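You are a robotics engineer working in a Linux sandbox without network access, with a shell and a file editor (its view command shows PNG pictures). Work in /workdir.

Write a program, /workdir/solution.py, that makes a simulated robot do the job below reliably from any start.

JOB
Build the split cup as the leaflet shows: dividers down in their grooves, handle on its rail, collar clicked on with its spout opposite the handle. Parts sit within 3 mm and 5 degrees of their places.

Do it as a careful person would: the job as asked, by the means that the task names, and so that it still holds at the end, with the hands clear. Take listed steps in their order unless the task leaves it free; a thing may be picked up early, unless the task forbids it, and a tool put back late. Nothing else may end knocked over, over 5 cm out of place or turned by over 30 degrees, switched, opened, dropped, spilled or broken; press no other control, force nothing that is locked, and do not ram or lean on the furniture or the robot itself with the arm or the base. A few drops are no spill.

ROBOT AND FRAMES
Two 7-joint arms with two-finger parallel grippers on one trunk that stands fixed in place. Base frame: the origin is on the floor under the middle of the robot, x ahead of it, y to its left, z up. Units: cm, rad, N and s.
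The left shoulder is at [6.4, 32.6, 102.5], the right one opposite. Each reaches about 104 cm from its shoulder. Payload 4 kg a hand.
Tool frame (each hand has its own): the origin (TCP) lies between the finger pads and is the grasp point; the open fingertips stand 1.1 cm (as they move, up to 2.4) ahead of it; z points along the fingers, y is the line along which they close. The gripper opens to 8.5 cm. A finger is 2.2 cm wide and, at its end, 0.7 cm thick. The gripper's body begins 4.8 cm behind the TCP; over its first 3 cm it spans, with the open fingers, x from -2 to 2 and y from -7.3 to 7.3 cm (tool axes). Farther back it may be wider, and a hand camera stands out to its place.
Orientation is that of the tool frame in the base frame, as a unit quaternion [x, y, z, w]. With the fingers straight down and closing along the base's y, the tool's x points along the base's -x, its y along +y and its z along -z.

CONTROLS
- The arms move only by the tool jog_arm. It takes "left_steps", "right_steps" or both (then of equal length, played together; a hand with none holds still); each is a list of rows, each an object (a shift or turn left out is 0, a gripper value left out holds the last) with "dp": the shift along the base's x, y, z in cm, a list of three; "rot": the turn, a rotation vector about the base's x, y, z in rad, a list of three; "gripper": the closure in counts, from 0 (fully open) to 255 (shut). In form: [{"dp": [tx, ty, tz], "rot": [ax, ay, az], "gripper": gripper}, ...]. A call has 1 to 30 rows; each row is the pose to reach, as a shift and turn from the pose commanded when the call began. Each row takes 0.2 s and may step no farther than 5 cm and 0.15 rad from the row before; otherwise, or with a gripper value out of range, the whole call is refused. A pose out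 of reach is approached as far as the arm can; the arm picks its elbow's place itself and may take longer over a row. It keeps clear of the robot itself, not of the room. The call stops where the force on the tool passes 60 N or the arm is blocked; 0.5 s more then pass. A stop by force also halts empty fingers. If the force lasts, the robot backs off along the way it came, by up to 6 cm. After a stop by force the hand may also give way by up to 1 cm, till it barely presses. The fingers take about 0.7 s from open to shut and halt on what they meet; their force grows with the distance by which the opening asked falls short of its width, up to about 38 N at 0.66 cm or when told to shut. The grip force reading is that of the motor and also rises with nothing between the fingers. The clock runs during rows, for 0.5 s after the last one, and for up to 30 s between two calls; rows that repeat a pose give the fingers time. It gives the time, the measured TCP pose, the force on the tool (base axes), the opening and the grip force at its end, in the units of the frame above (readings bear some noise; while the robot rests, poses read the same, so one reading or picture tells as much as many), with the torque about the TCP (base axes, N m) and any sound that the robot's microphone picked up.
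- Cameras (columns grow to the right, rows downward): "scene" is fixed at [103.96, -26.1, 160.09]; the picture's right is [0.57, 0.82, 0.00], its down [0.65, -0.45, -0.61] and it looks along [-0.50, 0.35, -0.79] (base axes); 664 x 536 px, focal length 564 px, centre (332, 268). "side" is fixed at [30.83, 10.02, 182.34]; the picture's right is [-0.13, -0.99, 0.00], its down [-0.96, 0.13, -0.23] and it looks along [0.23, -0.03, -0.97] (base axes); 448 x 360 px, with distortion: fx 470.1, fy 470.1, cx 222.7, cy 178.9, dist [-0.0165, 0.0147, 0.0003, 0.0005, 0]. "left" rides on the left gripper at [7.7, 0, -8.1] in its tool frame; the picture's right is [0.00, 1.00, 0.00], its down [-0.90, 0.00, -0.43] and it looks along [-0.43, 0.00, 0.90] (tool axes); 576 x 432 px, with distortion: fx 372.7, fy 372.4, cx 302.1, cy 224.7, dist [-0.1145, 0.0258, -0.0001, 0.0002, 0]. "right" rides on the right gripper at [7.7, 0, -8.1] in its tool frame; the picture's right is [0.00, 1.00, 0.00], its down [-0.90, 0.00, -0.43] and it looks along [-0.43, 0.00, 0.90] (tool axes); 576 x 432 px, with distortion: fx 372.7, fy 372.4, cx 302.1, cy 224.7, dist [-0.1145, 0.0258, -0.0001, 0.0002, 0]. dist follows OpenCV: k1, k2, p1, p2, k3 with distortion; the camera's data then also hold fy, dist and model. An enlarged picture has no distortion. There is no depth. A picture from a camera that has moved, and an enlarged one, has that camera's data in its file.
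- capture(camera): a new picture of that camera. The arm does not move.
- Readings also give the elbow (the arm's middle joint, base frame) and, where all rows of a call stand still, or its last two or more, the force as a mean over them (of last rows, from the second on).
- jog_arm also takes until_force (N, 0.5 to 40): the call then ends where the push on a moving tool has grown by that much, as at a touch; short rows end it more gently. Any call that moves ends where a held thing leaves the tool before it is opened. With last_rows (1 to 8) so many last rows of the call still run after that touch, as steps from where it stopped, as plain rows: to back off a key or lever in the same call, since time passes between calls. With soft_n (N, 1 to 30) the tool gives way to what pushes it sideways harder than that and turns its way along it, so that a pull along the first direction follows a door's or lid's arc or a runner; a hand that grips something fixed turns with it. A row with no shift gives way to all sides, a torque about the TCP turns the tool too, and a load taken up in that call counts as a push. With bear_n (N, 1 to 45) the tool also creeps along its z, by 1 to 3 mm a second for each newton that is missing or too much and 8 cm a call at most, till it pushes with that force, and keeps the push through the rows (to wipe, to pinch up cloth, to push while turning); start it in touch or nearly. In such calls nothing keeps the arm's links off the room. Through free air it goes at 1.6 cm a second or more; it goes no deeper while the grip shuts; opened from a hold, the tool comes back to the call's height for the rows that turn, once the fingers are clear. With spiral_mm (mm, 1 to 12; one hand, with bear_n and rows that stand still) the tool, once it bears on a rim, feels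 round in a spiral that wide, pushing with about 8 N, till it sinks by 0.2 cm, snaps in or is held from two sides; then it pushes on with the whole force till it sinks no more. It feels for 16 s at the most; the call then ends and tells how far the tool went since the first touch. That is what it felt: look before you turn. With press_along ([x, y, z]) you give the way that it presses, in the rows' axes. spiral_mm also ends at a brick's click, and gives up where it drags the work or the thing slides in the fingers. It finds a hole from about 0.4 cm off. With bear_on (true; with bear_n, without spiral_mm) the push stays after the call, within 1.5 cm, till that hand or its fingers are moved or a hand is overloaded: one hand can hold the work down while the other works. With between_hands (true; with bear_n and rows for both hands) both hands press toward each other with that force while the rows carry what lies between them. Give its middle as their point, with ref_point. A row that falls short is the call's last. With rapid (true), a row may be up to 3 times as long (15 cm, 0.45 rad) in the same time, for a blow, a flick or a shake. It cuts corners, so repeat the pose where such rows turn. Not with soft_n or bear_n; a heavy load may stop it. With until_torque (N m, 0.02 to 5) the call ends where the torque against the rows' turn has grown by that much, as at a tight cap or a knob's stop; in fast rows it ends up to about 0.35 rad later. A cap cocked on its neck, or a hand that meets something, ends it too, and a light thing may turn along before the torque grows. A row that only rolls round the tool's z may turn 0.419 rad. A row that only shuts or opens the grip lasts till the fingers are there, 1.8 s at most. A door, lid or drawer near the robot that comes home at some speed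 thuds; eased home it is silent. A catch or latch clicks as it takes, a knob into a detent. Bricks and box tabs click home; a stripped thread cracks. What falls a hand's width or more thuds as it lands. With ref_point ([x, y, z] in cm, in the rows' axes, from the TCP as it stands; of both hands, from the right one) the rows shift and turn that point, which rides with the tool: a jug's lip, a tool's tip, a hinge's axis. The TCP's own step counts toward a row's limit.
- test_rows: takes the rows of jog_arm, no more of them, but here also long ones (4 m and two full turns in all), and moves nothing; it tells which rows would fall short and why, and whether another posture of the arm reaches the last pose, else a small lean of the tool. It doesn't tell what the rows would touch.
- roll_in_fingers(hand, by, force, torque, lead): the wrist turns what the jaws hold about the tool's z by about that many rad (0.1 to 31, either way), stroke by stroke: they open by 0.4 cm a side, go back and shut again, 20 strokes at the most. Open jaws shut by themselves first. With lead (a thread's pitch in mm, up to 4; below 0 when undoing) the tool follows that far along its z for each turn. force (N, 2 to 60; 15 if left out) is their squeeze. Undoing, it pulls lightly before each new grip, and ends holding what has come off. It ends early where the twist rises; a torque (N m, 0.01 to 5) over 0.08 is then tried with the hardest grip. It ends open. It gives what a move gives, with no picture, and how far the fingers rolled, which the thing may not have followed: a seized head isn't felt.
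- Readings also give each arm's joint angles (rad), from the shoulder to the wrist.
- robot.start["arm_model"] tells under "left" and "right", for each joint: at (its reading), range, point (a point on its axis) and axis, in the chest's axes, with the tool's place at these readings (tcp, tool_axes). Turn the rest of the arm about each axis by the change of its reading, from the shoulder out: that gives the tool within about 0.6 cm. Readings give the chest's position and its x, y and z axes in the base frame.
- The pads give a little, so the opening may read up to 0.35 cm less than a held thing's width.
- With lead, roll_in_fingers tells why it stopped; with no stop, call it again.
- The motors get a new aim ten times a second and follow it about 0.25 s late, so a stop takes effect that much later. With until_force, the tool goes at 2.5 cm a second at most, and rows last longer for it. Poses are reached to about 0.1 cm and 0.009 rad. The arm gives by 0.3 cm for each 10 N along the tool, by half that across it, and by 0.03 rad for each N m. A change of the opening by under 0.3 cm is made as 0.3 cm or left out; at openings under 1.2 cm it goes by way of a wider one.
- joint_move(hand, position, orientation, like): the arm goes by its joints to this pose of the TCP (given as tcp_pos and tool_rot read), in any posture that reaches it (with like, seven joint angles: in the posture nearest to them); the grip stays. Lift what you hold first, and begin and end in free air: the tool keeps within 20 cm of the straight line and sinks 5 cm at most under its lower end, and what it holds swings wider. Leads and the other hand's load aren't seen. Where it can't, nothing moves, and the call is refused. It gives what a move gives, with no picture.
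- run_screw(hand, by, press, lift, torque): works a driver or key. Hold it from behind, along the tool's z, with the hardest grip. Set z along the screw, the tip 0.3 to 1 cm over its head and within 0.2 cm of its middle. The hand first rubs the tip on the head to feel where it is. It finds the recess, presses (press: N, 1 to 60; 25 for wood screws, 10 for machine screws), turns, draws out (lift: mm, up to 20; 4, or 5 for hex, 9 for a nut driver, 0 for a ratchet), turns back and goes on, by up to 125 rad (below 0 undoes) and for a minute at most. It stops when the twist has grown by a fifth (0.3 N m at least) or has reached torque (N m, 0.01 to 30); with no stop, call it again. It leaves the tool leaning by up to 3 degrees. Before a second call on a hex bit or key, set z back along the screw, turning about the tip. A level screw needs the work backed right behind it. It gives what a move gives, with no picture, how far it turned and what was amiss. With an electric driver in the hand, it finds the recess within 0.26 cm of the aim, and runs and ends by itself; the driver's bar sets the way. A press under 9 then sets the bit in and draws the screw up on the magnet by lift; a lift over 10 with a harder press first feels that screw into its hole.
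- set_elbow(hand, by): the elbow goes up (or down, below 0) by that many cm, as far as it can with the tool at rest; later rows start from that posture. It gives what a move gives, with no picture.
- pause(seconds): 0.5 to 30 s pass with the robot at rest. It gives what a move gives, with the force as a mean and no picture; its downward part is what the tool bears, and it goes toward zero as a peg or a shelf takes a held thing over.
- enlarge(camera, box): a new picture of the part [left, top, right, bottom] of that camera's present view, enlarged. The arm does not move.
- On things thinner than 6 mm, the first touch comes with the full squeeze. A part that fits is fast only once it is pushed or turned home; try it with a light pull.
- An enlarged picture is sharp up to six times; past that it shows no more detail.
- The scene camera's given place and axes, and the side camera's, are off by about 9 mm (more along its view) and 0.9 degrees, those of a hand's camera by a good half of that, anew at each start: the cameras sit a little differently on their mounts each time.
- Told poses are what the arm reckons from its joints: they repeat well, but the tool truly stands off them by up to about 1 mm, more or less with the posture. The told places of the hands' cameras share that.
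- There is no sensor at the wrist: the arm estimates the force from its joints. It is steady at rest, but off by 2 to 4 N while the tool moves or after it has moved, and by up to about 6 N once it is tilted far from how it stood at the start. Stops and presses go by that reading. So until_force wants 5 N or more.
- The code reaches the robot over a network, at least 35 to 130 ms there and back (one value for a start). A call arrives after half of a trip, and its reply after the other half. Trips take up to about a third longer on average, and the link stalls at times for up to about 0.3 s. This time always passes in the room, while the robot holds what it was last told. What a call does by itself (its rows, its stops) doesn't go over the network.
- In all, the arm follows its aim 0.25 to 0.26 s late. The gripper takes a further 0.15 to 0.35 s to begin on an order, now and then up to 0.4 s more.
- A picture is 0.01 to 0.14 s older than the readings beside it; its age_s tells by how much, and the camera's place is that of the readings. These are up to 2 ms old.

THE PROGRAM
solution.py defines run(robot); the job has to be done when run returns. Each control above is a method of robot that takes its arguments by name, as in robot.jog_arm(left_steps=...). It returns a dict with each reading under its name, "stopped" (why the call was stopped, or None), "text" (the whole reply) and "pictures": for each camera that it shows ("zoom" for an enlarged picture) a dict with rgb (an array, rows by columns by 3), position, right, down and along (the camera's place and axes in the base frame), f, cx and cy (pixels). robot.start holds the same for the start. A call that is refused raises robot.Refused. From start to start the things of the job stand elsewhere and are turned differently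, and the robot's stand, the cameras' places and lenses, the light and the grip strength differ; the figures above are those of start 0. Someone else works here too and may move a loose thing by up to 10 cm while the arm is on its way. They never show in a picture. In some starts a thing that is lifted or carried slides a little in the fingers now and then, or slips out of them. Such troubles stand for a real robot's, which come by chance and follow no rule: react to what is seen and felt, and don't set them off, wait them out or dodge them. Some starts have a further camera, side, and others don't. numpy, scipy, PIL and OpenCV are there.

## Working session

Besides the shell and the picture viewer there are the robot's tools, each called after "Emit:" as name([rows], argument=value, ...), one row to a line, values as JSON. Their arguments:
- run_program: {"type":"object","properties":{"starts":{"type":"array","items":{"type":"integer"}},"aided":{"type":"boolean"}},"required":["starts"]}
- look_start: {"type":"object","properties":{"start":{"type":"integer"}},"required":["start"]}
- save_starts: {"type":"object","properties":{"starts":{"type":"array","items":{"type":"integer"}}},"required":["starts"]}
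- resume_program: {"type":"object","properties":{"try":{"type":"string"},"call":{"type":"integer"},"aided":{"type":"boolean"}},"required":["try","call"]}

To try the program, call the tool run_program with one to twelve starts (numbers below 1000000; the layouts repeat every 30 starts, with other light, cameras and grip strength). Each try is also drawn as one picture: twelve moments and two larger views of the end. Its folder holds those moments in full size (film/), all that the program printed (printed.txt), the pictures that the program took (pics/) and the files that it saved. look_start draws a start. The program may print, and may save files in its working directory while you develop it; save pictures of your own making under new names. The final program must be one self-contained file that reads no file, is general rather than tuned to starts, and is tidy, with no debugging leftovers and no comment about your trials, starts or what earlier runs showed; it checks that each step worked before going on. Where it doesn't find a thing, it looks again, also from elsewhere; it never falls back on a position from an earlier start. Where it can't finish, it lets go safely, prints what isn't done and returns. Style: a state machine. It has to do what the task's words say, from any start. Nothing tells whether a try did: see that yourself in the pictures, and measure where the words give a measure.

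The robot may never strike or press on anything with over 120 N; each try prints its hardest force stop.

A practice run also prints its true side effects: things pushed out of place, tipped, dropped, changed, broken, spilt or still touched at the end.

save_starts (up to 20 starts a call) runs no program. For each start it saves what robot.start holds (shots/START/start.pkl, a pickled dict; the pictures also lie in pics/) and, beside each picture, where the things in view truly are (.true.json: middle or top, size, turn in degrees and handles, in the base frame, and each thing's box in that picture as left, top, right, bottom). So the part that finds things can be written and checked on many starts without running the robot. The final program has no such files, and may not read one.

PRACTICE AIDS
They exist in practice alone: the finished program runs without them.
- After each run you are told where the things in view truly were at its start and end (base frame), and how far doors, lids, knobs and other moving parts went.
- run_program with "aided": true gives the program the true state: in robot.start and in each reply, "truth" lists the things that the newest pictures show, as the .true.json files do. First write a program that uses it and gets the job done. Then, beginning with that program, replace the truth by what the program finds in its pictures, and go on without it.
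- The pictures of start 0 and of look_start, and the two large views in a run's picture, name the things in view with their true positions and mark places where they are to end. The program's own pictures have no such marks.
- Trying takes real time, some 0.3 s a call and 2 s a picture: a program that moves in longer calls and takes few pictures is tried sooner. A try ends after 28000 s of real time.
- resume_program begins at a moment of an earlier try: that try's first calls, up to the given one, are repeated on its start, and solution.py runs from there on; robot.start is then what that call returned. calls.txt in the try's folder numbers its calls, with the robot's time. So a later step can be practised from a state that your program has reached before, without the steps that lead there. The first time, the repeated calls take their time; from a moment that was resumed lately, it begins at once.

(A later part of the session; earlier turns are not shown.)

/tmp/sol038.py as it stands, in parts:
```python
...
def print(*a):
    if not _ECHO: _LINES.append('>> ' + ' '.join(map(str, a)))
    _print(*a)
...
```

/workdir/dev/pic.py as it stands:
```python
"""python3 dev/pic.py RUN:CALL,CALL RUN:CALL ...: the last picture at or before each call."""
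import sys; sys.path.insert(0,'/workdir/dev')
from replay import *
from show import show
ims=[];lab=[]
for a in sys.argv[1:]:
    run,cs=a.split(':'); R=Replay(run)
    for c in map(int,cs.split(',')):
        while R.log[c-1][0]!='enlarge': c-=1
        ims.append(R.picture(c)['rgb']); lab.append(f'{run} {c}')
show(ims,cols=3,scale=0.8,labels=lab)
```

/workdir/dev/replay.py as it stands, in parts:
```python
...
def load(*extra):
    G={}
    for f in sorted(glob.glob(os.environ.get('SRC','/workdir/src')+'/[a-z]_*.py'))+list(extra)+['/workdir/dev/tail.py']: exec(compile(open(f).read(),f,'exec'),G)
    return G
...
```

```bash
cd /workdir && cat src/c_parts.py | sed -n 1,138p; cat dev/tail.py; cat dev/inject_div.py
```

```text
# The cup's origin is the middle of its foot; its x points at the rail.
CUP_INNER, CUP_OUTER, CUP_HEIGHT, CUP_FLOOR = 4.19, 4.48, 8.5, 0.4
CUP_DARK = 3.0  # below this height, nothing inside the cup can be made out
GROOVES = {"teal": 0.9, "pink": 2.6}
RAIL_X, RAIL_FOOT, RAIL_TOP = 5.05, 1.43, 6.55
RIM, OUTER_RIM, RIBS, RAIL = range(4)
DIVIDER_HEIGHT, DIVIDER_SHOULDER, DIVIDER_HALF, TAB_HALF = 10.6, 7.9, 0.11, 1.3
DIVIDER_WIDTHS = {"teal": 8.0, "pink": 6.2}
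HANDLE_HEIGHT = 5.0
COLLAR_INNER, COLLAR_OUTER, COLLAR_SKIRT, COLLAR_HEIGHT = 4.1, 4.42, 1.2, 2.6
BODY, SPOUT = range(2)
HAND_CAMERA = (8.2, 0, -9.2)  # the middle of its body, in the tool frame
CHANNELS = {"teal": (-1, 0, 1), "pink": (1, -2, 1), "purple": (0, -1, 1)}


def cup_shape():
    shape = Shape()
    shape.tube((CUP_INNER, CUP_OUTER), (0, CUP_HEIGHT))
    shape.tube((0, CUP_OUTER), (0, CUP_DARK), pieces=8)
    shape.arc(CUP_INNER, CUP_HEIGHT, 90, group=RIM, dark_side=-1)
    shape.arc(CUP_OUTER, CUP_HEIGHT, 60, group=OUTER_RIM, dark_side=1)
    for mirror in itertools.product((1, -1), (1, -1), (1,)):
        m = np.array(mirror)
        for (groove, end), side in itertools.product(zip(GROOVES.values(), (3.49, 2.59)), (1, -1)):
            near, far = groove + side * 0.145, groove + side * 0.355
            wall = math.sqrt(CUP_INNER ** 2 - far ** 2)
            section = ((near, CUP_FLOOR), (far, CUP_FLOOR), (near, 7.7), (far, 8.27))
            shape.solid([m * (x, y, z) for x in (end, wall) for y, z in section])
            for y, z in section[2:]:
                shape.line(m * (end, y, CUP_DARK), m * (end, y, z), 6, group=RIBS)
                shape.line(m * (end, y, z), m * (wall, y, z), 2, group=RIBS)
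    shape.box((4.9, 5.2), (-0.7, 0.7), (RAIL_FOOT, 6.3))
    shape.box((4.4, 4.9), (-0.25, 0.25), (RAIL_FOOT, 6.3))
    shape.box((4.4, 5.62), (-1.04, 1.04), (0.93, RAIL_FOOT))
    for side in (-1, 1):
        for x in (4.9, 5.2):
            shape.line((x, 0.7 * side, RAIL_FOOT), (x, 0.7 * side, 6.3), 16, group=RAIL)
        shape.line((4.5, 1.04 * side, RAIL_FOOT), (5.62, 1.04 * side, RAIL_FOOT), 4, group=RAIL)
    shape.line((5.62, -1.04, 0.93), (5.62, 1.04, 0.93), 7, group=RAIL)
    return shape


def divider_shape(colour):
    """Origin at the middle of the lower edge, x along the width."""
    shape = Shape(CHANNELS[colour], outline_only=True)
    w, t, tab = DIVIDER_WIDTHS[colour] / 2, DIVIDER_HALF, TAB_HALF
    low, top = DIVIDER_SHOULDER, DIVIDER_HEIGHT
    shape.box((-w, w), (-t, t), (0, low))
    shape.box((-tab, tab), (-t, t), (low, top))
    for y in (-t, t):
        for k in (1, -1):
            shape.line((k * w, y, 0.3), (k * w, y, low), 18)
            shape.line((k * w, y, low), (k * tab, y, low), 7)
            shape.line((k * tab, y, low), (k * tab, y, top - 0.3), 6)
        shape.line((0.2 - w, y, 0), (w - 0.2, y, 0), 14)
        shape.line((0.3 - tab, y, top), (tab - 0.3, y, top), 6)
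    return shape


def handle_shape():
    """Origin at the lower end of the slot, x toward the loop."""
    shape = Shape(CHANNELS["purple"], outline_only=True)
    height, rounding = (0, HANDLE_HEIGHT), 0.12
    for k in (1, -1):
        shape.box((-0.45, 0.2), (0.74 * k, 1.04 * k), height)
        shape.box((-0.45, -0.2), (0.33 * k, 0.74 * k), height)
    shape.box((0.2, 0.52), (-1.04, 1.04), height)
    half = [(-0.2, 0.33), (-0.45, 0.33), (-0.45, 1.04), (0.52, 1.04)]
    outline = [(x, y, 0) for x, y in half] + [(x, -y, 0) for x, y in half[::-1]]
    shape.prism(outline, UP * HANDLE_HEIGHT, (0, 3, 4, 8, 4, 3, 0, 0))
    loop = ((0.52, 0.18), (3.66, 0.18), (3.66, 4.82), (0.52, 4.82),
            (0.52, 4.38), (3.0, 4.38), (3.0, 0.62), (0.52, 0.62))
    for xs, zs in (((0.52, 3.66), (0.18, 0.62)), ((0.52, 3.66), (4.38, 4.82)),
                   ((3.0, 3.66), (0.18, 4.82))):
        shape.box(xs, (-0.675, 0.675), zs)
    shape.prism([(x, -0.675, z) for x, z in loop], np.array([0, 1.35, 0]),
                (10, 14, 10, 0, 6, 8, 6, 0), rounding)
    return shape


def collar_shape():
    """Origin in the middle of the skirt's lower end, x toward the spout."""
    shape = Shape((1, 0, 0))
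    inner, outer, skirt, flange, top = COLLAR_INNER, COLLAR_OUTER, COLLAR_SKIRT, 1.53, COLLAR_HEIGHT
    gap, tip, lip = (0.62, 2 * math.pi - 0.62), 6.79, 1.92
    shape.tube((4.58, 4.85), (0.04, skirt))
    shape.tube((inner, 4.83), (skirt, flange))
    shape.tube((inner, outer), (flange, top), *gap, 20)
    shape.solid([(inner, y, z) for y in (-2.2, 2.2) for z in (skirt, flange)]
                + [(tip, y, z) for y in (-0.74, 0.74) for z in (lip, lip + 0.2)])
    for k in (1, -1):
        shape.solid([(4, k * y, z) for y in (1.92, 2.67) for z in (skirt, top)]
                    + [(tip, k * y, z) for y in (0.43, 0.74) for z in (lip, top)])
        shape.line((4, k * 2.67, top), (tip, k * 0.74, top), 14, group=SPOUT)
        shape.line((4, k * 1.92, top), (tip, k * 0.43, top), 8, group=SPOUT)
        shape.line((4, k * 2.67, skirt), (tip, k * 0.74, lip), 8, group=SPOUT)
    shape.line((tip, -0.74, lip), (tip, 0.74, lip), 5, group=SPOUT)
    shape.arc(inner, top, 60, *gap)
    shape.arc(outer, top, 60, *gap)
    shape.arc(4.83, flange, 40, *gap)
    shape.arc(inner, skirt, 50)
    shape.arc(4.85, 0.04, 60, dark_side=-1)
    shape.arc(4.58, 0.04, 60, dark_side=1)
    return shape


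def fingertip(gap):
    """How far the fingertips stand ahead of the TCP at this opening."""
    return 2.4 - 1.3 * (gap / 8.52) ** 2


def hand_shape(gap):
    """The hand in its tool frame, a little oversize, as it hides things from a camera."""
    shape, tip, half = Shape(), fingertip(gap), gap / 2
    for k in (1, -1):
        shape.box((-1.25, 1.25), (k * max(half - 0.08, 0), k * (half + 1.4)), (tip - 4, tip + 0.15))
        shape.solid([(x, k * y, z) for x in (-1.9, 1.9) for y, z in (
            (half + 0.3, tip - 1.7), (half + 1.8, tip - 1.7), (half + 0.3, -7), (7.5, -5))])
    shape.box((-4.0, 4.0), (-4.5, 4.5), (-30, -7))
    return shape


def hand_spheres(gap):
    """The hand, its camera and the wrist as rows of x, y, z and radius in the tool frame."""
    tip, half = fingertip(gap), gap / 2
    spheres = [(x, k * (half + 0.37), tip - back, 0.42) for k in (1, -1)
               for x in (-0.75, 0, 0.75) for back in (0.4, 1.1, 1.8, 2.5)]
    for k in (1, -1):
        spheres += [(x, k * (half + 0.95), tip - back, 0.35)
                    for x in (-0.4, 0.4) for back in (0.65, 1.3, 2.0, 2.7)]
        spheres += [(0, k * (half + 1.2), tip - 4.2, 1.3), (0, k * (half + 2.2), tip - 5.2, 1.5),
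                    (0, k * (half / 2 + 3.2), -4.5, 1.8)]
    spheres += [(0, y, -6.8, 2.0) for y in (-5.3, -2.6, 0, 2.6, 5.3)]
    spheres += [(0, 0, z, 4.7) for z in (-12, -17, -22, -27, -31)]
    spheres += [(*HAND_CAMERA, 3.1), (5.5, 0, -12, 2.0), (6, 0, -18, 4.5)]
    return np.array(spheres)




# ======================= development only =======================
import pickle as _pickle, time as _time, traceback as _tb
np.set_printoptions(suppress=True, precision=2, linewidth=170)
def desc(T): return f"{T[:3,3].round(2)} yaw {math.degrees(heading_of(T[:3,0])):.1f} tilt {math.degrees(angle_between(T[:3,2],UP)):.1f}"
def mdesc(T): return f"t {T[:3,3].round(2)} r {np.degrees(rotvec(T)).round(2)}"
class _Rec:
    def __init__(s, robot):
        s.r = robot; s.Refused = robot.Refused; s.start = robot.start; s.log = []; s.n = 0; s.truth = {}; s.pics = 0
        s.see(robot.start)
    def see(s, r):
        for t in r.get('truth') or []:
            s.truth.setdefault(t['name'], [])
        for n in {t['name'] for t in r.get('truth') or []}: s.truth[n] = [t for t in r['truth'] if t['name'] == n]
    def __getattr__(s, name):
        def f(**kw):
            s.n += 1
            try: r = getattr(s.r, name)(**kw)
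            except s.r.Refused as e:
                s.log.append((name, kw, str(e))); raise
            s.see(r)
            s.log.append((name, kw, {**r, 'pictures': {k: {a: b for a, b in v.items() if a != 'rgb'} for k, v in r.get('pictures', {}).items()}}))
            odd = [l for l in r['text'].split('\n') if not l.startswith(('left_', 'right_', 'chest', 't:', 'taken')) and 'joints allow' not in l and 'times; it has' not in l and 'every row is in' not in l and 'changed by as much as was asked' not in l]
            if odd: note('   !', name, [o[:150] for o in odd])
            return r
        return f
_REC = None
_LINES = []
_ECHO = False
_print = print
def print(*a):
    if not _ECHO: _LINES.append('>> ' + ' '.join(map(str, a)))
    _print(*a)
def note(*a):
    _LINES.append(' '.join(map(str, (f'[{_REC.n}]' if _REC else '', *a))).replace('np.float64', ''))
    if _ECHO: print(_LINES[-1])
def off(thing, frame):
    name = {'cup': 'white split cup', 'teal divider': 'wide teal divider', 'pink divider': 'narrow pink divider', 'handle': 'purple cup handle', 'collar': 'grey spout collar'}[thing.name]
    T = _REC.truth.get(name) if _REC else None
    if not T: return ''
    c = apply(frame, thing.middle); t = min(T, key=lambda t: np.linalg.norm(c - t['centre']))
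    dy = (math.degrees(heading_of(frame[:3, 0])) - t.get('yaw', 0) + (0 if thing.name == 'collar' else 180)) % 360 - 180
    if 'div' in thing.name: dy = (dy + 90) % 180 - 90
    return f"<off {(c - t['centre']).round(2)} {dy:.1f} true tilt {t.get('tilt')}>"
_run = run
def run(robot):
    global _REC, _ECHO
    _ECHO = type(robot).__name__ == 'Replay'
    _REC = _Rec(robot); t = _time.process_time()
    try: _run(_REC)
    finally:
        print('cpu', round(_time.process_time() - t))
        if not _ECHO:
            _pickle.dump((robot.start, _REC.log), open('rec.pkl', 'wb')); open('notes.txt', 'w').write('\n'.join(_LINES) + '\n')


# dev only: the hand is opened once in the middle of a carry, to practise finding a dropped part
_go = Arm.go
_drop = {}
def _go_drop(self, poses):
    if not _drop:
        seed = int(abs(self.link.robot.start['left_tcp_pos'][0] * 100 + self.link.robot.start['right_tcp_pos'][1] * 1000))
        r = np.random.default_rng(seed)
        _drop.update(name=r.choice(['teal divider', 'pink divider']), rows=int(r.integers(8, 24)), done=False)
        note('INJECT', dict(_drop))
    if self.load and self.load.name == _drop['name'] and not _drop['done']:
        if _drop['rows'] < len(poses):
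            _drop['done'] = True
            k = _drop['rows']
            rows = self.rows(poses[:k + 3])
            for row in rows[f'{self.name}_steps'][max(0, k - 1):]:
                row['gripper'] = int(np.interp(self.gap + 0.6, (0, 0.56, 1.85, 5.24, OPEN), (255, 240, 200, 100, 0)))
            self.link.call('jog_arm', **rows)
            self.aim = self.frame
            note('INJECTED at', desc(self.frame @ self.in_hand))
            self.grip(SHUT)
            self.check_load("")
            return self.move(poses[-1], 2.0)
        _drop['rows'] -= len(poses)
    return _go(self, poses)
Arm.go = _go_drop
```

```bash
cd /workdir && cat dev/rows.py; python3 - <<'E'
import pickle,numpy as np
np.set_printoptions(suppress=True,precision=2,linewidth=170)
s,log=pickle.load(open('runs/047_start101/rec.pkl','rb'))
for i in range(128,143):
    n,kw,r=log[i]
    rows=kw.get('left_steps') or kw.get('right_steps') or []
    print(i+1,n,list(kw)[:3],len(rows),rows[-1] if rows else '', '|',r.get('stopped'),r.get('left_tcp_pos'),r.get('left_wrist_force'),r.get('left_finger_gap'),r.get('t'))
    print('    ',[l for l in r['text'].split('\n') if not l.startswith(('left_','right_','chest','t:'))])
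E
```

```text
import pickle,sys,numpy as np
np.set_printoptions(suppress=True,precision=3,linewidth=200)
s,log=pickle.load(open(f'/workdir/runs/{sys.argv[1]}/rec.pkl','rb'))
for i in range(int(sys.argv[2]),int(sys.argv[3])):
    n,kw,r=log[i-1]
    if n!='jog_arm': print(i,n); continue
    h='left' if 'left_steps' in kw else 'right'; rows=kw[h+'_steps']
    print(i,h,len(rows),*[np.array(v) for k,v in rows[-1].items()],{k:v for k,v in kw.items() if 'steps' not in k},r[h+'_tcp_pos'],'F',r[h+'_wrist_force'],'T',r[h+'_wrist_torque'],'gap',r[h+'_finger_gap'],r[h+'_gripper_force'],r['t'],[l[:120] for l in r['text'].split('\n') if not l.startswith(('left_','right_','chest','t:')) and 'joints allow' not in l])
129 jog_arm ['left_steps'] 1 {'dp': [0.016072393581239908, 0.02722863763752592, -0.016809198111630508], 'rot': [0.0017559316149378809, -0.0007696059287258882, 0.0024081718130596888]} | None [66.12, 4.51, 95.48] [1.0, -1.3, -0.6] 0.24 206.0
     ["left joints allow a turn about the tool's z of: [1.571, -4.712]"]
130 jog_arm ['left_steps'] 1 {'dp': [0.0, 0.0, 0.0], 'rot': [5.145476406003287e-17, -7.881773981508074e-17, 4.4268974995866393e-16]} | None [66.12, 4.52, 95.48] [1.0, -1.3, -0.8] 0.24 206.8
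     ["left joints allow a turn about the tool's z of: [1.571, -4.712]"]
131 jog_arm ['left_steps', 'until_force'] 13 {'dp': [0.0001437612058907689, 3.3228190732259577e-06, -1.7999999942560265], 'rot': [-5.515321607037809e-19, 3.2159530235091755e-19, -2.697101456811954e-16]} | None [66.12, 4.55, 93.69] [-0.5, -0.3, -0.8] 0.24 210.1
     ["left joints allow a turn about the tool's z of: [1.745, -4.712]"]
132 jog_arm ['left_steps', 'until_force'] 18 {'dp': [0.0005670580899135302, 1.3106675232243958e-05, -7.099999977343188], 'rot': [2.0740936003607228e-19, -1.120850540730042e-19, 9.661483826544665e-17]} | stopped in row 15 (left hand): the force on the tool changed by as much as was asked; the commanded pose now lies on the row's line, as far along as the tool got [66.17, 4.5, 88.9] [-1.2, -0.2, 0.4] 0.24 213.8
     ["left joints allow a turn about the tool's z of: [1.745, -4.887]", "stopped in row 15 (left hand): the force on the tool changed by as much as was asked; the commanded pose now lies on the row's line, as far along as the tool got"]
133 jog_arm ['left_steps', 'until_force'] 6 {'dp': [-0.07682799521977302, 0.08274937701632457, -2.242663315179499], 'rot': [-0.003087845136643722, -0.001824085145254562, 0.001889094027942971]} | stopped in row 5 (left hand): the force on the tool changed by as much as was asked; the commanded pose now lies on the row's line, as far along as the tool got [66.2, 4.48, 88.9] [-0.8, 0.0, 0.8] 0.24 215.5
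     ["left joints allow a turn about the tool's z of: [1.745, -4.887]", "stopped in row 5 (left hand): the force on the tool changed by as much as was asked; the commanded pose now lies on the row's line, as far along as the tool got"]
134 test_rows ['right_steps'] 3 {'dp': [-19.88221394555282, -47.149932964211864, 9.238606465958668], 'rot': [0.2670688101733143, 0.5562381828696349, -1.5042962311919827]} | None None None None None
     ['every row is in reach']
135 test_rows ['right_steps'] 3 {'dp': [-19.88221394555282, -47.149932964211864, 9.238606465958668], 'rot': [0.2670688101733143, 0.5562381828696349, -1.5042962311919827]} | None None None None None
     ['every row is in reach']
136 jog_arm ['right_steps'] 13 {'dp': [-19.88221394555282, -47.149932964211864, 9.238606465958668], 'rot': [0.2670688101733143, 0.5562381828696349, -1.5042962311919827]} | None [66.11, 4.51, 88.91] [-0.2, 0.1, 0.4] 0.24 219.8
     ["right joints allow a turn about the tool's z of: [5.236, -0.698]"]
137 jog_arm ['left_steps'] 5 {'dp': [0.0, 0.0, 7.161501448225366], 'rot': [-2.40781593393187e-16, 3.7339403255709776e-16, 1.8333018727750635e-16]} | None [66.12, 4.48, 95.98] [0.5, -0.6, -3.6] 0.24 221.4
     ["left joints allow a turn about the tool's z of: [1.571, -4.712]"]
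138 test_rows ['left_steps'] 5 {'dp': [-4.987258106402912, 23.55977359914531, -3.4804634838986743], 'rot': [-0.0004448953829204318, 0.004447716417158367, 0.4685664210753404]} | None None None None None
     ['every row is in reach']
139 jog_arm ['left_steps'] 5 {'dp': [4.930546009378105, 6.299977464198239, 0.0], 'rot': [-2.3960748182519844e-16, 3.7426471652205656e-16, -1.3501085870669242e-16]} | None [71.0, 10.87, 96.07] [0.6, 0.0, -2.2] 0.24 223.5
     ["left joints allow a turn about the tool's z of: [1.396, -4.712]"]
140 jog_arm ['left_steps'] 4 {'dp': [0.0, 0.0, -3.4804634838986743], 'rot': [-0.00044489538292025687, 0.0044477164171584805, 0.4685664210753404]} | None [71.03, 10.87, 92.55] [-0.4, -0.7, -1.6] 0.24 225.0
     ["left joints allow a turn about the tool's z of: [1.92, -4.363]"]
141 jog_arm ['left_steps'] 10 {'dp': [-5.717804115781021, 17.25979613494707, 0.0], 'rot': [8.81358250117711e-16, -9.910839650284657e-16, -6.475445908523375e-16]} | None [65.34, 28.07, 92.56] [0.2, -2.0, -1.8] 0.24 227.6
     ["left joints allow a turn about the tool's z of: [1.92, -4.887]"]
142 jog_arm ['left_steps'] 3 {'dp': [-4.199999999999996, 0.0, 0.0], 'rot': [-6.406435582273246e-16, 6.173286898196426e-16, 8.187421495944753e-16]} | None [61.08, 28.13, 92.63] [0.7, -2.6, -1.1] 0.24 228.8
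     ["left joints allow a turn about the tool's z of: [2.269, -5.061]"]
143 jog_arm ['right_steps'] 3 {'gripper': 0} | None [61.11, 28.08, 92.61] [0.8, -2.6, -1.0] 0.24 230.0
     ["right joints allow a turn about the tool's z of: [5.236, -0.698]"]
```

```bash
cd /workdir && ls /tmp/ph | head; grep -l "STATE slide" runs/*/notes.txt | while read f; do echo $f; grep -B6 -A8 "STATE slide" $f | grep "loose\|plan \|slid \|>>" | cut -c1-200; done; cat dev/stand.py
```

```text
a0.pkl
a1.pkl
b0.pkl
b1.pkl
c0.pkl
c1.pkl
d0.pkl
d1.pkl
x0
x1
runs/043_start101/notes.txt
[207] loose teal divider [(1.0), (1.0)] [64.26 17.97 76.55] yaw 132.1 tilt 86.2 <off [0.11 0.19 0.  ] 0.1 true tilt 85>
[207] plan left 2.41 grasp t [-0.    2.54  4.  ] r [ 52.38 -90.73  90.73] 2.0 goal [68.55 14.46 76.55] yaw 162.1 tilt 86.2 slide
[215] slid t [0.12 0.21 0.15] r [-0.3   0.27 -0.02] [-0.7  0.4  5. ]
[226] loose teal divider [(1.0), (1.0)] [68.23 14.74 76.23] yaw 158.1 tilt 84.6 <off [ 0.13  0.12 -0.07] 0.1 true tilt 85>
[226] plan left 10.22 grasp t [-0.    1.54  3.72] r [ 76.58  76.58 -64.26] 8.0 goal [69.33 21.55 79.91] yaw 25.0 tilt 45.0 hand_over
runs/043_start14/notes.txt
[375] loose pink divider [(0.97), (0.97)] [51.69 26.54 76.93] yaw 158.2 tilt 76.2 <off [ 0.02  0.12 -0.11] 0.2 true tilt 76>
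[375] plan left 7.2 grasp t [0.75 2.7  7.3 ] r [ 98.45 -76.58  17.36] 2.0 goal [52.33 24.22 76.93] yaw -171.8 tilt 76.2 slide
[384] slid t [ 0.3  -0.1   0.44] r [0.02 0.15 0.46] [ 0.9 -0.3  3.1]
[396] loose pink divider [(0.94), (0.94)] [51.64 26.44 76.82] yaw 158.8 tilt 76.0 <off [ 0.01  0.13 -0.19] -0.2 true tilt 76>
[396] plan right 3.9 grasp t [0.   1.82 1.8 ] r [ 69.28 -69.28  69.28] 6.2 goal [53.51 29.1  79.86] yaw 180.0 tilt 45.0 hand_over
runs/043_start2/notes.txt
[318] loose pink divider [(0.96), (0.96)] [62.22 41.54 76.87] yaw 94.6 tilt 90.1 <off [ 0.    0.06 -0.14] -0.4 true tilt 90>
[318] plan left 6.37 grasp t [0.   2.54 4.  ] r [ 87.75  23.51 -23.51] 2.0 goal [71.58 54.24 76.87] yaw 4.6 tilt 90.1 slide
[330] slid t [-0.03  0.21 -0.07] r [-0.46  0.03  0.27] [-4.5 -5.4  8.3]
[341] loose pink divider [(0.95), (0.95)] [66.02 48.56 76.84] yaw 76.8 tilt 90.0 <off [-0.01  0.05 -0.17] -0.2 true tilt 90>
[341] plan left 14.14 grasp t [0.   1.82 3.5 ] r [ 69.28 -69.28  69.28] 6.2 goal [64.36 44.92 79.82] yaw 25.0 tilt 45.0 hand_over
runs/047_start14/notes.txt
[240] loose pink divider 0.91 [56.59 25.77 76.8 ] yaw 178.6 tilt 89.9 <off [ 0.02  0.07 -0.2 ] -0.4 true tilt 90>
[240] plan left 25.74 grasp t [0.   2.54 4.  ] r [   0.    127.28 -127.28] 2.0 goal [51.96 19.54 76.8 ] yaw 148.6 tilt 89.9 slide
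[248] slid t [ 0.14 -0.21 -0.19] r [0.45 0.01 0.06] [2.2 0.6 5.4]
[256] loose pink divider 0.85 [53.8  19.66 76.84] yaw 168.1 tilt 90.0 <off [-0.01  0.05 -0.16] 0.1 true tilt 90>
[256] plan right 3.94 grasp t [0.   1.99 1.5 ] r [ 61.86 -61.86  73.72] 6.2 goal [54.89 22.73 79.82] yaw 180.0 tilt 45.0 hand_over
[309] loose pink divider 0.88 [52.65 19.67 76.75] yaw 170.1 tilt 89.9 <off [ 0.07  0.09 -0.24] 0.1 true tilt 90>
[309] plan left 25.47 grasp t [0.   2.54 2.  ] r [   0.    127.28 -127.28] 2.0 goal [48.16 13.82 76.75] yaw 140.1 tilt 89.9 slide
[319] slid t [ 0.08 -0.26 -0.18] r [ 0.17  0.49 -0.16] [1.4 3.3 5.7]
[328] loose pink divider 0.84 [49.27 14.05 76.76] yaw 156.5 tilt 90.0 <off [ 0.09  0.11 -0.24] 0.5 true tilt 90>
[328] plan right 4.25 grasp t [0.   1.99 4.9 ] r [ 61.86 -61.86  73.72] 6.2 goal [51.83 16.79 79.82] yaw 180.0 tilt 45.0 hand_over
[445] plan right 24.68 grasp t [0.   2.54 4.  ] r [90. -0.  0.] 2.0 goal [45.12 15.72 76.76] yaw 129.0 tilt 90.0 slide
[459] slid t [-0.13  0.12 -0.2 ] r [-0.27 -0.23 -0.49] [ 1.  -2.   7.7]
[471] loose pink divider 0.85 [46.88 14.31 76.76] yaw 157.8 tilt 89.9 <off [ 0.08  0.02 -0.23] -0.2 true tilt 90>
[471] plan left 25.33 grasp t [-0.    2.54  4.  ] r [  29.58  110.4  -110.4 ] 2.0 goal [49.6  15.97 76.76] yaw -172.2 tilt 89.9 slide
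[479] slid t [ 0.16  0.1  -0.17] r [-0.44  0.04  0.2 ] [-1.  -3.9  7.3]
[488] loose pink divider 0.88 [47.91 15.79 76.79] yaw 165.9 tilt 90.2 <off [ 0.1   0.03 -0.23] -0.1 true tilt 90>
[488] plan left 23.21 grasp t [0.   2.54 4.  ] r [  29.58 -110.4   110.4 ] 2.0 goal [44.06 22.22 76.79] yaw 75.9 tilt 90.2 slide
[496] slid t [ 0.21 -0.18 -0.18] r [ 0.17  0.13 -0.08] [ 1.3 -3.3  7.6]
[505] loose pink divider 0.84 [47.42 17.12 76.75] yaw 159.0 tilt 90.0 <off [ 0.02  0.06 -0.25] -0.0 true tilt 90>
[505] plan left 12.98 grasp t [-0.    2.14  6.06] r [ 90.73  90.73 -52.38] 6.2 goal [49.83 23.12 79.72] yaw 90.0 tilt 45.0 hand_over
[595] plan right 24.38 grasp t [0.   2.54 2.  ] r [90. -0.  0.] 2.0 goal [44.11 21.25 76.78] yaw 99.2 tilt 90.0 slide
[609] slid t [ 0.02  0.14 -0.18] r [-0.14  0.05 -0.18] [ 1.  -2.1  5.7]
[621] loose pink divider 0.86 [45.05 19.3  76.73] yaw 154.3 tilt 89.9 <off [ 0.05  0.07 -0.26] 0.3 true tilt 90>
import pickle,sys,math
for run in sys.argv[1:]:
    s,log=pickle.load(open(f'/workdir/runs/{run}/rec.pkl','rb')); last={}; seen={}
    for i,(n,k,r) in enumerate(log):
        if isinstance(r,dict):
            for t in r.get('truth') or []:
                if 'stand' in t['name'] or 'parts board' in t['name']:
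                    l=last.get(t['name'])
                    if l and (math.dist(l[0],t['centre'])>.5 or abs(l[1]-t['yaw'])>2): print(run,t['name'],seen[t['name']],'->',i+1,l,t['centre'],t['yaw']); l=None
                    if not l: last[t['name']]=(t['centre'],t['yaw'])
                    seen[t['name']]=i+1
```

```bash
cd /workdir && grep -n ">>" runs/047_start22/notes.txt | head -12; n=$(grep -n ">>" runs/047_start22/notes.txt | sed -n 2p | cut -d: -f1); sed -n "$((n-25)),$((n+30))p" runs/047_start22/notes.txt | cut -c1-230
```

```text
156:>> setback in align: the pink divider has slipped out of the fingers
226:>> setback in approach: the pink divider has been moved
297:>> setback in align: joint_move was refused: it found no way there; nothing moved
306:>> setback in recover: joint_move was refused: it found no way there; nothing moved
315:>> setback in recover: joint_move was refused: it found no way there; nothing moved
322:>> setback in survey: joint_move was refused: it found no way there; nothing moved
327:>> setback in survey: joint_move was refused: it found no way there; nothing moved
332:>> setback in survey: joint_move was refused: it found no way there; nothing moved
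337:>> setback in survey: joint_move was refused: it found no way there; nothing moved
342:>> setback in survey: joint_move was refused: it found no way there; nothing moved
347:>> setback in survey: joint_move was refused: it found no way there; nothing moved
352:>> setback in survey: joint_move was refused: it found no way there; nothing moved
[256] lifted 6.21 [-0.4  0.1 -0.2]
[256] STATE set_down pink divider t 365.7
[257] route [[12.1, 40.2, 7.6], [9.1, 37.5, 8.3]]
[259] set down t [ 0.02  2.15 -0.01] r [ 0.33  0.01 -0.18] 6.21
[261] STATE choose pink divider t 373.5
[261] STATE locate pink divider t 373.5
[262] route None
[265] route None
[267] loose pink divider 1.0 [63.2  33.74 79.18] yaw 179.5 tilt 90.1 <off [-0.05  0.04 -0.22] -0.5 true tilt 90>
[267] STATE approach pink divider t 377.6
[267] plan left 12.71 grasp t [-0.    1.99  3.2 ] r [ 61.86  61.86 -73.72] 6.2 goal [64.16 41.12 79.87] yaw 0.0 tilt 45.0 hand_over
[269] route None
[271] before grasp 1.0 t [ 0.04  0.02 -0.02] r [ 0.01  0.01 -0.03] <off [-0.09  0.02 -0.2 ] -0.5 true tilt 90>
[272] STATE pick pink divider t 382.6
[274] pinch t [-0.04  0.04  0.85] r [-0.01  0.2  -0.26] 7.25 [ 0.5 -0.9  0.9]
[275] gripped 6.21 40.9 [ 0.5 -0.9  1.4] t [-0.03  0.03  0.82] r [-0.01  0.2  -0.26]
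[276] lifted 6.21 [-0.3 -1.3 -0.4]
[276] STATE hand_over pink divider t 390.4
[277] route [[9.0, 37.1, 9.5], [10.0, 39.6, 7.0]]
[280] held 1.0 moved t [0.05 0.04 0.05] r [-0.23  0.07  0.69] to seat False <off [ 0.02 -0.13 -0.12] -0.4 true tilt 45> [(1.0), (1.0), (1.0)]
[280] STATE approach pink divider t 399.2
[280] plan right 5.16 grasp t [-0.41  0.   10.63] r [177.27   0.    31.26] 0.22 goal [67.85 12.34 76.22] yaw 65.3 tilt 0.0 align
[282] route None
[285] before grasp 0.0 t [ 0.01  0.   -0.  ] r [0.   0.   0.01] <off [ 0.03 -0.13 -0.12] -0.4 true tilt 45>
[285] 
>> setback in approach: the pink divider has been moved
[285] STATE recover pink divider t 406.6
[287] route None
[291] route [[10.0, 39.6, 12.2], [9.0, 37.1, 9.5]]
[293] route [[9.0, 37.1, 9.5]]
[295] set down t [-0.01  0.05  0.04] r [-0.15  0.18  0.11] 6.21
[299] route None
[300] STATE survey pink divider t 444.3
[302] route None
[305] route None
[308] route None
[311] route None
[312] route None
[315] route None
[318] route None
[322] route None
[324] rim 0.3990558683872223 [65.4  13.4  84.59]
[324] coarse pink divider 0.68 [71.72 33.88 76.3 ] yaw -90.2 tilt 0.0 0.82 <off [ 0.32  0.28 -0.6 ] -1.2 true tilt 0>
[324] coarse pink divider 0.57 [63.2  33.84 79.32] yaw 179.9 tilt 90.4 0.87 <off [ 0.01  0.14 -0.12] -0.1 true tilt 90>
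[324] coarse handle 0.68 [71.1   0.93 76.36] yaw 35.3 tilt 0.0 0.9 <off [ 0.31 -0.14 -0.54] 0.3 true tilt 0>
[324] coarse collar 0.74 [59.56 -5.77 76.59] yaw 95.7 tilt 0.0 0.73 <off [ 0.16 -0.1  -0.29] -0.3 true tilt 0>
[324] table 76.089823087587 edge 54.15806079201823 foot 78.48222822656395
[324] STATE inspect pink divider t 467.4
[325] route None
[326] route None
[328] route None
[332] route None
[335] route None
[338] loose pink divider 0.14 [75.13  5.79 83.4 ] yaw -61.1 tilt 62.7 <off [  0.05 -30.74   3.63] 27.9 true tilt 0>
[338] inspect 1.0 [65.5  13.45 75.82] yaw -114.7 tilt 0.0
[338] mount left t [ 0.44  0.22 -0.27] r [ 0.27 -0.42 -0.13] - [65.5  13.45 75.82] yaw -114.7 tilt 0.0 <off [-0.04  0.04 -0.13] 0.3 true tilt 0>
```

```bash
cd /workdir && sed -n 257,308p runs/047_start22/notes.txt | cut -c1-260; python3 dev/pic.py 047_start22:280,285; cat src/d_fit.py | sed -n 1,258p
```

```text
[338] check pink divider 0.0 t [0. 0. 0.] r [-0. -0.  0.] <off [ -3.54 -21.24  -0.68] -25.7 true tilt 0>
[338] coarse pink divider 0.68 [71.72 33.88 76.3 ] yaw -90.2 tilt 0.0 0.82 <off [ 0.32  0.28 -0.6 ] -1.2 true tilt 0>
[338] coarse pink divider 0.57 [63.2  33.84 79.32] yaw 179.9 tilt 90.4 0.87 <off [ 0.01  0.14 -0.12] -0.1 true tilt 90>
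[338] coarse handle 0.68 [71.1   0.93 76.36] yaw 35.3 tilt 0.0 0.9 <off [ 0.31 -0.14 -0.54] 0.3 true tilt 0>
[338] coarse collar 0.74 [59.56 -5.77 76.59] yaw 95.7 tilt 0.0 0.73 <off [ 0.16 -0.1  -0.29] -0.3 true tilt 0>
[338] table 76.089823087587 edge 54.15806079201823 foot 78.48222822656395
[338] STATE choose pink divider t 484.6
[338] STATE locate pink divider t 484.6
[339] route None
[342] route None
[344] loose pink divider 1.0 [63.11 33.71 79.21] yaw 179.7 tilt 90.1 <off [-0.06  0.01 -0.21] -0.3 true tilt 90>
[344] STATE approach pink divider t 508.4
[344] plan left 14.31 grasp t [-0.    1.99  5.5 ] r [ 76.58  76.58 -64.26] 6.2 goal [65.05 40.92 79.87] yaw -25.0 tilt 45.0 hand_over
[346] route None
[348] before grasp 1.0 t [ 0.01  0.03 -0.05] r [-0.07  0.03 -0.08] <off [-0.08 -0.04 -0.17] -0.3 true tilt 90>
[349] STATE pick pink divider t 513.6
[351] pinch t [0.02 0.09 0.87] r [-0.03 -0.09  0.01] 7.13 [1.1 0.6 0.9]
[352] gripped 6.21 41.0 [1.  0.6 1.5] t [0.02 0.09 0.86] r [-0.03 -0.09  0.01]
[353] lifted 6.21 [ 0.1  0.  -0.3]
[353] STATE hand_over pink divider t 521.4
[354] route [[9.0, 39.0, 9.5], [10.0, 38.6, 9.5], [10.0, 38.6, 8.4], [10.0, 38.6, 8.4], [9.7, 38.2, 8.4]]
[360] held 1.0 moved t [0.13 0.01 0.02] r [-0.11 -0.11  0.87] to seat False <off [-0.02 -0.05 -0.19] 0.3 true tilt 45> [(1.0), (1.0), (0.4)]
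[360] STATE approach pink divider t 529.8
[360] plan right 6.75 grasp t [-0.41  0.   10.63] r [  0. 160.   0.] 0.22 goal [67.86 12.36 76.22] yaw 65.3 tilt 0.0 align
[362] route None
[365] before grasp 0.66 t [0.01 0.17 0.  ] r [-0.03 -0.   -0.03] <off [0.04 0.06 0.03] 0.2 true tilt 45>
[367] STATE pick pink divider t 540.4
[369] gripped 0.23 34.6 [0.8 3.9 3.4] t [-0.07  0.07 -0.01] r [-0.2   0.19 -0.08]
[371] lifted 0.23 [0.4 0.9 2. ]
[371] STATE align pink divider t 547.1
[372]    ! test_rows ['left hand would fall short: row 1 (row 1: joint 6 at its end (1 is at the shoulder); short by 0.3 cm and 0.017 rad; another posture of the arm reaches']
[373]    ! test_rows ['left hand would fall short: row 1 (row 1: joint 6 at its end (1 is at the shoulder); short by 0.3 cm and 0.017 rad; another posture of the arm reaches']
[374]    ! test_rows ['left hand would fall short: row 2, 3 (row 2: joint 6 at its end (1 is at the shoulder); short by 3.5 cm and 0.017 rad; another posture of the arm reac']
[375]    ! test_rows ['left hand would fall short: row 2 (row 2: joint 6 at its end (1 is at the shoulder); short by 3.5 cm and 0.017 rad; another posture of the arm reaches']
[376]    ! test_rows ['left hand would fall short: row 1 (row 1: joint 6 at its end (1 is at the shoulder); short by 0.3 cm and 0.017 rad; another posture of the arm reaches']
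[377]    ! test_rows ['left hand would fall short: row 1 (row 1: joint 6 at its end (1 is at the shoulder); short by 0.3 cm and 0.017 rad; another posture of the arm reaches']
[378] route [[7.4, 34.3, 16.6]]
[379] untangle left [-0.36  1.19 -0.14  0.39 -0.35  1.97 -0.92]
[380]    ! jog_arm ['left hand out of reach, approached as far as the arm can: row 9 (row 9: joint 6 at its end (1 is at the shoulder); short by 1.3 cm and 0.017 rad)']
[381] 
>> setback in align: joint_move was refused: it found no way there; nothing moved
[381] STATE recover pink divider t 553.5
[382]    ! test_rows ['left hand would fall short: row 1, 2 (row 1: joint 6 at its end (1 is at the shoulder); short by 3.1 cm and 0.0 rad; another posture of the arm reache']
[383]    ! test_rows ['left hand would fall short: row 1 (row 1: joint 6 at its end (1 is at the shoulder); short by 3.1 cm and 0.0 rad; another posture of the arm reaches t']
[384]    ! test_rows ['left hand would fall short: row 1, 2 (row 1: joint 6 at its end (1 is at the shoulder); short by 3.1 cm and 0.0 rad; another posture of the arm reache']
[385]    ! test_rows ['left hand would fall short: row 1 (row 1: joint 6 at its end (1 is at the shoulder); short by 3.1 cm and 0.0 rad; another posture of the arm reaches t']
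[385] untangle left [-0.45  1.03 -0.55  0.43 -0.08  2.05 -1.09]
[386]    ! jog_arm ['left hand out of reach, approached as far as the arm can: row 1 (row 1: joint 6 at its end (1 is at the shoulder); short by 0.3 cm and 0.0 rad)']
[387] 
>> setback in recover: joint_move was refused: it found no way there; nothing moved
[387] STATE recover pink divider t 555.1
[388]    ! test_rows ['left hand would fall short: row 1, 2 (row 1: joint 6 at its end (1 is at the shoulder); short by 2.2 cm and 0.0 rad; another posture of the arm reache']
# ---------------------------------------------------------------- pictures and model fitting

class View:
    """An undistorted picture with its camera's told pose and the bodies that may hide things."""

    def __init__(self, picture, mount, blockers=()):
        axes = np.stack([picture["right"], picture["down"], picture["along"]], 1)
        self.told = pose(picture["position"], rotvec(axes))
        self.rgb = np.asarray(picture["rgb"], np.float32)
        self.f = picture["f"]
        self.centre = np.array([picture["cx"], picture["cy"]]) - 0.5
        self.mount = mount
        self.play = np.zeros(6)
        self.looseness = 1.0
        self.blockers = list(blockers)
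        self.layers = {}

    @property
    def camera(self):
        return self.told @ self.mount.error @ pose(self.play[:3], self.play[3:])

    def pixels(self, local):
        return self.centre + self.f * local[..., :2] / np.maximum(local[..., 2:], 0.1)

    def project(self, points):
        return self.pixels(apply(inverse(self.camera), points))

    def ray(self, pixel):
        return unit(self.camera[:3, :3] @ np.r_[(pixel - self.centre) / self.f, 1.0])

    def inside(self, pixels, margin=3):
        size = np.array(self.rgb.shape[1::-1])
        return ((pixels > margin) & (pixels < size - 1 - margin)).all(-1)

    def layer(self, channel, blur):
        key = (tuple(channel), blur)
        if key not in self.layers:
            self.layers[key] = cv2.GaussianBlur(self.rgb @ channel, (0, 0), blur)
        return self.layers[key]

    def unblocked(self, points, owner):
        return in_sight(self.camera[:3, 3], points, [b for b in self.blockers if b[0] is not owner])


def in_sight(eye, points, bodies):
    """Whether each point is clear of all (shape, frame) bodies as seen from the eye."""
    clear = np.ones(len(points), bool)
    for shape, frame in bodies:
        back = inverse(frame)
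        clear &= ~shape.crossed(apply(back, eye), apply(back, points), 0.995)
    return clear


class Mount:
    """How a camera truly sits relative to its told pose, and how it sees white."""

    def __init__(self):
        self.error = np.eye(4)
        self.white = None


def lookup(image, pixels):
    pixels = pixels.astype(np.float32)
    return cv2.remap(image, pixels[..., 0], pixels[..., 1], cv2.INTER_LINEAR,
                     borderMode=cv2.BORDER_REPLICATE)


class Edges(NamedTuple):
    """The edges of a shape, or some groups of them, and the shape's place in a model."""

    shape: Shape
    groups: tuple = None
    place: np.ndarray = np.eye(4)


def visible_edges(edges, frame, view):
    """Edge samples in sight: their points (model frame), picture normals and whether signed.

    A signed normal points to the darker side, or on an outline away from the thing.
    """
    shape, groups, frame = edges.shape, edges.groups, frame @ edges.place
    local = inverse(view.camera) @ frame
    eye = inverse(local)[:3, 3]
    index = np.arange(len(shape.points))
    if groups is not None:
        index = index[np.isin(shape.groups, groups)]
    points, tangents, radii = shape.points[index], shape.tangents[index], shape.radii[index]
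    reach = np.linalg.norm(points - eye, axis=1)
    across = np.cross((points - eye) / reach[:, None], tangents)
    openness = np.linalg.norm(across, axis=1)
    across /= np.maximum(openness, 1e-6)[:, None]
    keep = (openness > 0.15) & view.inside(view.pixels(apply(local, points)))
    if shape.outline_only:
        plus = shape.crossed(eye, points + across * 0.015, 9)
        keep &= plus != shape.crossed(eye, points - across * 0.015, 9)
        across[plus] *= -1
        points = points + across * radii[:, None]
        keep &= ~shape.crossed(eye, points + across * 0.15, 9)
        signed = np.ones(len(points), bool)
    else:
        side = (across * shape.dark_sides[index]).sum(1)
        across[side < 0] *= -1
        signed = side != 0
        keep &= ~(shape.crossed(eye, points + across * 0.03, 1 - 0.15 / reach)
                  & shape.crossed(eye, points - across * 0.03, 1 - 0.15 / reach))
    keep &= view.unblocked(apply(frame, points), shape)
    points, tangents, across = points[keep], tangents[keep], across[keep]
    here = view.pixels(apply(local, points))
    along = view.pixels(apply(local, points + 0.01 * tangents)) - here
    normals = along[:, ::-1] * [1, -1] / np.linalg.norm(along, axis=1, keepdims=True)
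    outward = view.pixels(apply(local, points + 0.01 * across)) - here
    normals *= np.where((normals * outward).sum(1) < 0, -1, 1)[:, None]
    return apply(edges.place, points), normals, signed[keep]


def edge_profiles(shape, view, pixels, normals, signed, reach, blur):
    """Edge strength at whole-pixel steps from -reach to reach along each normal."""
    steps = np.arange(-reach - 1, reach + 2)[None, :, None]
    line = pixels[:, None] + normals[:, None] * steps
    along = (normals[:, ::-1] * [1, -1])[:, None] * max(1.5, blur)
    image = view.layer(shape.channel, blur)
    values = sum(lookup(image, line + k * along) for k in (-1, 0, 1)) / 3
    fall = (values[:, :-2] - values[:, 2:]) * blur
    return np.where(signed[:, None], np.maximum(fall, 0), np.abs(fall))


class Matches:
    """For each edge sample seen in a view, the strongest picture edges within `span` cm."""

    def __init__(self, edges, frame, view, span):
        self.view, shape = view, edges.shape
        self.points, self.normals, signed = visible_edges(edges, frame, view)
        self.scale = view.f / np.linalg.norm(frame[:3, 3] - view.camera[:3, 3])
        if len(self.points) == 0:
            return
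        reach = max(4, round(span * self.scale))
        pixels = view.project(apply(frame, self.points))
        blur = 1.0 if reach < 12 else 1.6
        strength = edge_profiles(shape, view, pixels, self.normals, signed, reach, blur)
        before, middle, after = strength[:, :-2], strength[:, 1:-1], strength[:, 2:]
        floor = 6.0 if shape.outline_only else 1.5
        peaks = np.where((middle >= before) & (middle > after) & (middle > floor), middle, 0)
        exact = np.arange(1 - reach, reach) + 0.5 * (before - after) / np.minimum(
            before - 2 * middle + after, -1e-6)
        best = np.argsort(-peaks, 1)[:, :3]
        peaks = np.take_along_axis(peaks, best, 1)
        self.targets = (pixels * self.normals).sum(1)[:, None] + np.take_along_axis(exact, best, 1)
        self.targets[peaks == 0] = 1e6
        self.trust = peaks / (peaks[:, :1] + floor)

    def misses(self, local, width):
        """Distance in pixels from each sample to its likeliest edge, and a weight for it."""
        miss = (self.view.pixels(local) * self.normals).sum(1)[:, None] - self.targets
        weight = self.trust / (1 + (miss / width) ** 2) ** 2
        pick = weight.argmax(1)[:, None]
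        return np.take_along_axis(miss, pick, 1)[:, 0], np.take_along_axis(weight, pick, 1)[:, 0]


FREE = (3.0, 3.0, 3.0, 0.5, 0.5, 0.5)
UPRIGHT = (3.0, 3.0, 3.0, 1e-4, 1e-4, 0.05)
UNTURNED = (3.0, 3.0, 3.0, 1e-4, 1e-4, 1e-4)
TILTED = (3.0, 3.0, 3.0, 0.3, 0.3, 1e-4)
FIXED = (0.01, 0.01, 0.01, 1e-4, 1e-4, 1e-4)
TOLD_SPREAD = (0.025, 0.025, 0.025, 5e-4, 5e-4, 5e-4)
MOUNT_SPREAD = (0.5, 0.5, 1.0, 0.008, 0.008, 0.008)
DAMPING = 2000.0


def fit(model, views, guess, spread, spans, pivot=None, mount=None, register=False):
    """Pose of a model (a list of Edges) that lays it on the pictures, and the share that agrees.

    `spread` is how far the pose may differ from the guess, along and about the axes of `pivot`
    (a frame in the model). Each picture's told pose has a little play, which `register` keeps.
    With `mount`, that camera's mounting error is fitted too.
    """
    pivot = np.eye(4) if pivot is None else pivot
    frame, agreement = guess @ pivot, 0.0
    for span in spans:
        slack = np.repeat([30 if mount and span > 0.3 else 1, 1], 3)
        told = [TOLD_SPREAD * slack * view.looseness for view in views]
        firmness = np.concatenate([spread, MOUNT_SPREAD] + told) ** -2.0
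        found = [Matches(edges, frame @ inverse(pivot), view, span) for view in views for edges in model]
        for narrowing in (0.7, 0.5, 0.35, 0.25, 0.25):
            drift = inverse(guess @ pivot) @ frame
            error = mount.error if mount else np.eye(4)
            state = np.concatenate([drift[:3, 3], rotvec(drift), error[:3, 3], rotvec(error)]
                                   + [view.play for view in views])
            matrix, slope = np.diag(firmness), firmness * state
            agreeing = seen = 0
            for match in [match for match in found if len(match.points)]:
                k, points = views.index(match.view), apply(inverse(pivot), match.points)
                to_camera = inverse(match.view.camera) @ frame
                local = apply(to_camera, points)
                miss, weight = match.misses(local, max(1.2, narrowing * span * match.scale))
                agreeing += (np.abs(miss) < max(1.3, 0.04 * match.scale)).sum()
                seen += len(miss)
                by_point = np.c_[match.normals, -(match.normals * local[:, :2]).sum(1) / local[:, 2]]
                by_point *= match.view.f / local[:, 2:]
                by_shift = by_point @ to_camera[:3, :3]
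                by_camera = -np.c_[by_point, np.cross(local, by_point)]
                rows = np.zeros((len(miss), len(state)))
                rows[:, :6] = np.c_[by_shift, np.cross(points, by_shift)]
                rows[:, 6:12] = by_camera * (match.view.mount is mount)
                rows[:, 12 + 6 * k:18 + 6 * k] = by_camera
                matrix += rows.T @ (rows * weight[:, None])
                slope += rows.T @ (miss * weight)
            matrix[range(3, 6), range(3, 6)] += DAMPING
            step = -np.linalg.solve(matrix, slope)
            frame = frame @ pose(step[:3], step[3:6])
            for view, change in zip(views, step[12:].reshape(-1, 6)):
                view.play = view.play + change
            if mount:
                mount.error = mount.error @ pose(step[6:9], step[9:12])
            agreement = agreeing / max(seen, 20 * len(views))
    for view in views:
        if register:
            view.told, view.looseness = view.camera @ inverse(view.mount.error), 0.3
        view.play = np.zeros(6)
    return frame @ inverse(pivot), agreement


def agreement_at(model, views, frame):
    return fit(model, views, frame, FIXED, (0.15,))[1]


def best_fit(fits):
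    return max(fits, key=lambda result: result[1])


def fit_any(model, views, guesses, spans, allowed=lambda frame: True):
    """The best allowed fit of a loose thing; the guesses are tried in turn until one fits well."""
    fits = [(None, 0)]
    for guess in guesses:
        tried = [fit(model, views, guess, FREE, wide + spans) for wide in ((), (1.0,))]
        fits += [(frame, agreement) for frame, agreement in tried if allowed(frame)]
        if best_fit(fits)[1] > 0.8:
            break
    return best_fit(fits)


def edge_score(edges, frame, views, blur):
    """Mean edge strength under those of the edges that are in sight at this pose."""
    values = [np.zeros(10)]
    for view in views:
        points, normals, signed = visible_edges(edges, frame, view)
        if len(points):
            pixels = view.project(apply(frame, points))
            strength = edge_profiles(edges.shape, view, pixels, normals, signed, 0, blur)
            values.append(np.sqrt(strength[:, 0]))
    return np.concatenate(values).mean()


def best_turn(model, frame, views, blur=2.0):
    """The pose, turned about its own z, at which the model's edges show most strongly."""
    return max((frame @ spin(z=turn) for turn in np.arange(0, 2 * math.pi, rad(1.5))),
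               key=lambda turned: sum(edge_score(edges, turned, views, blur) for edges in model))
```

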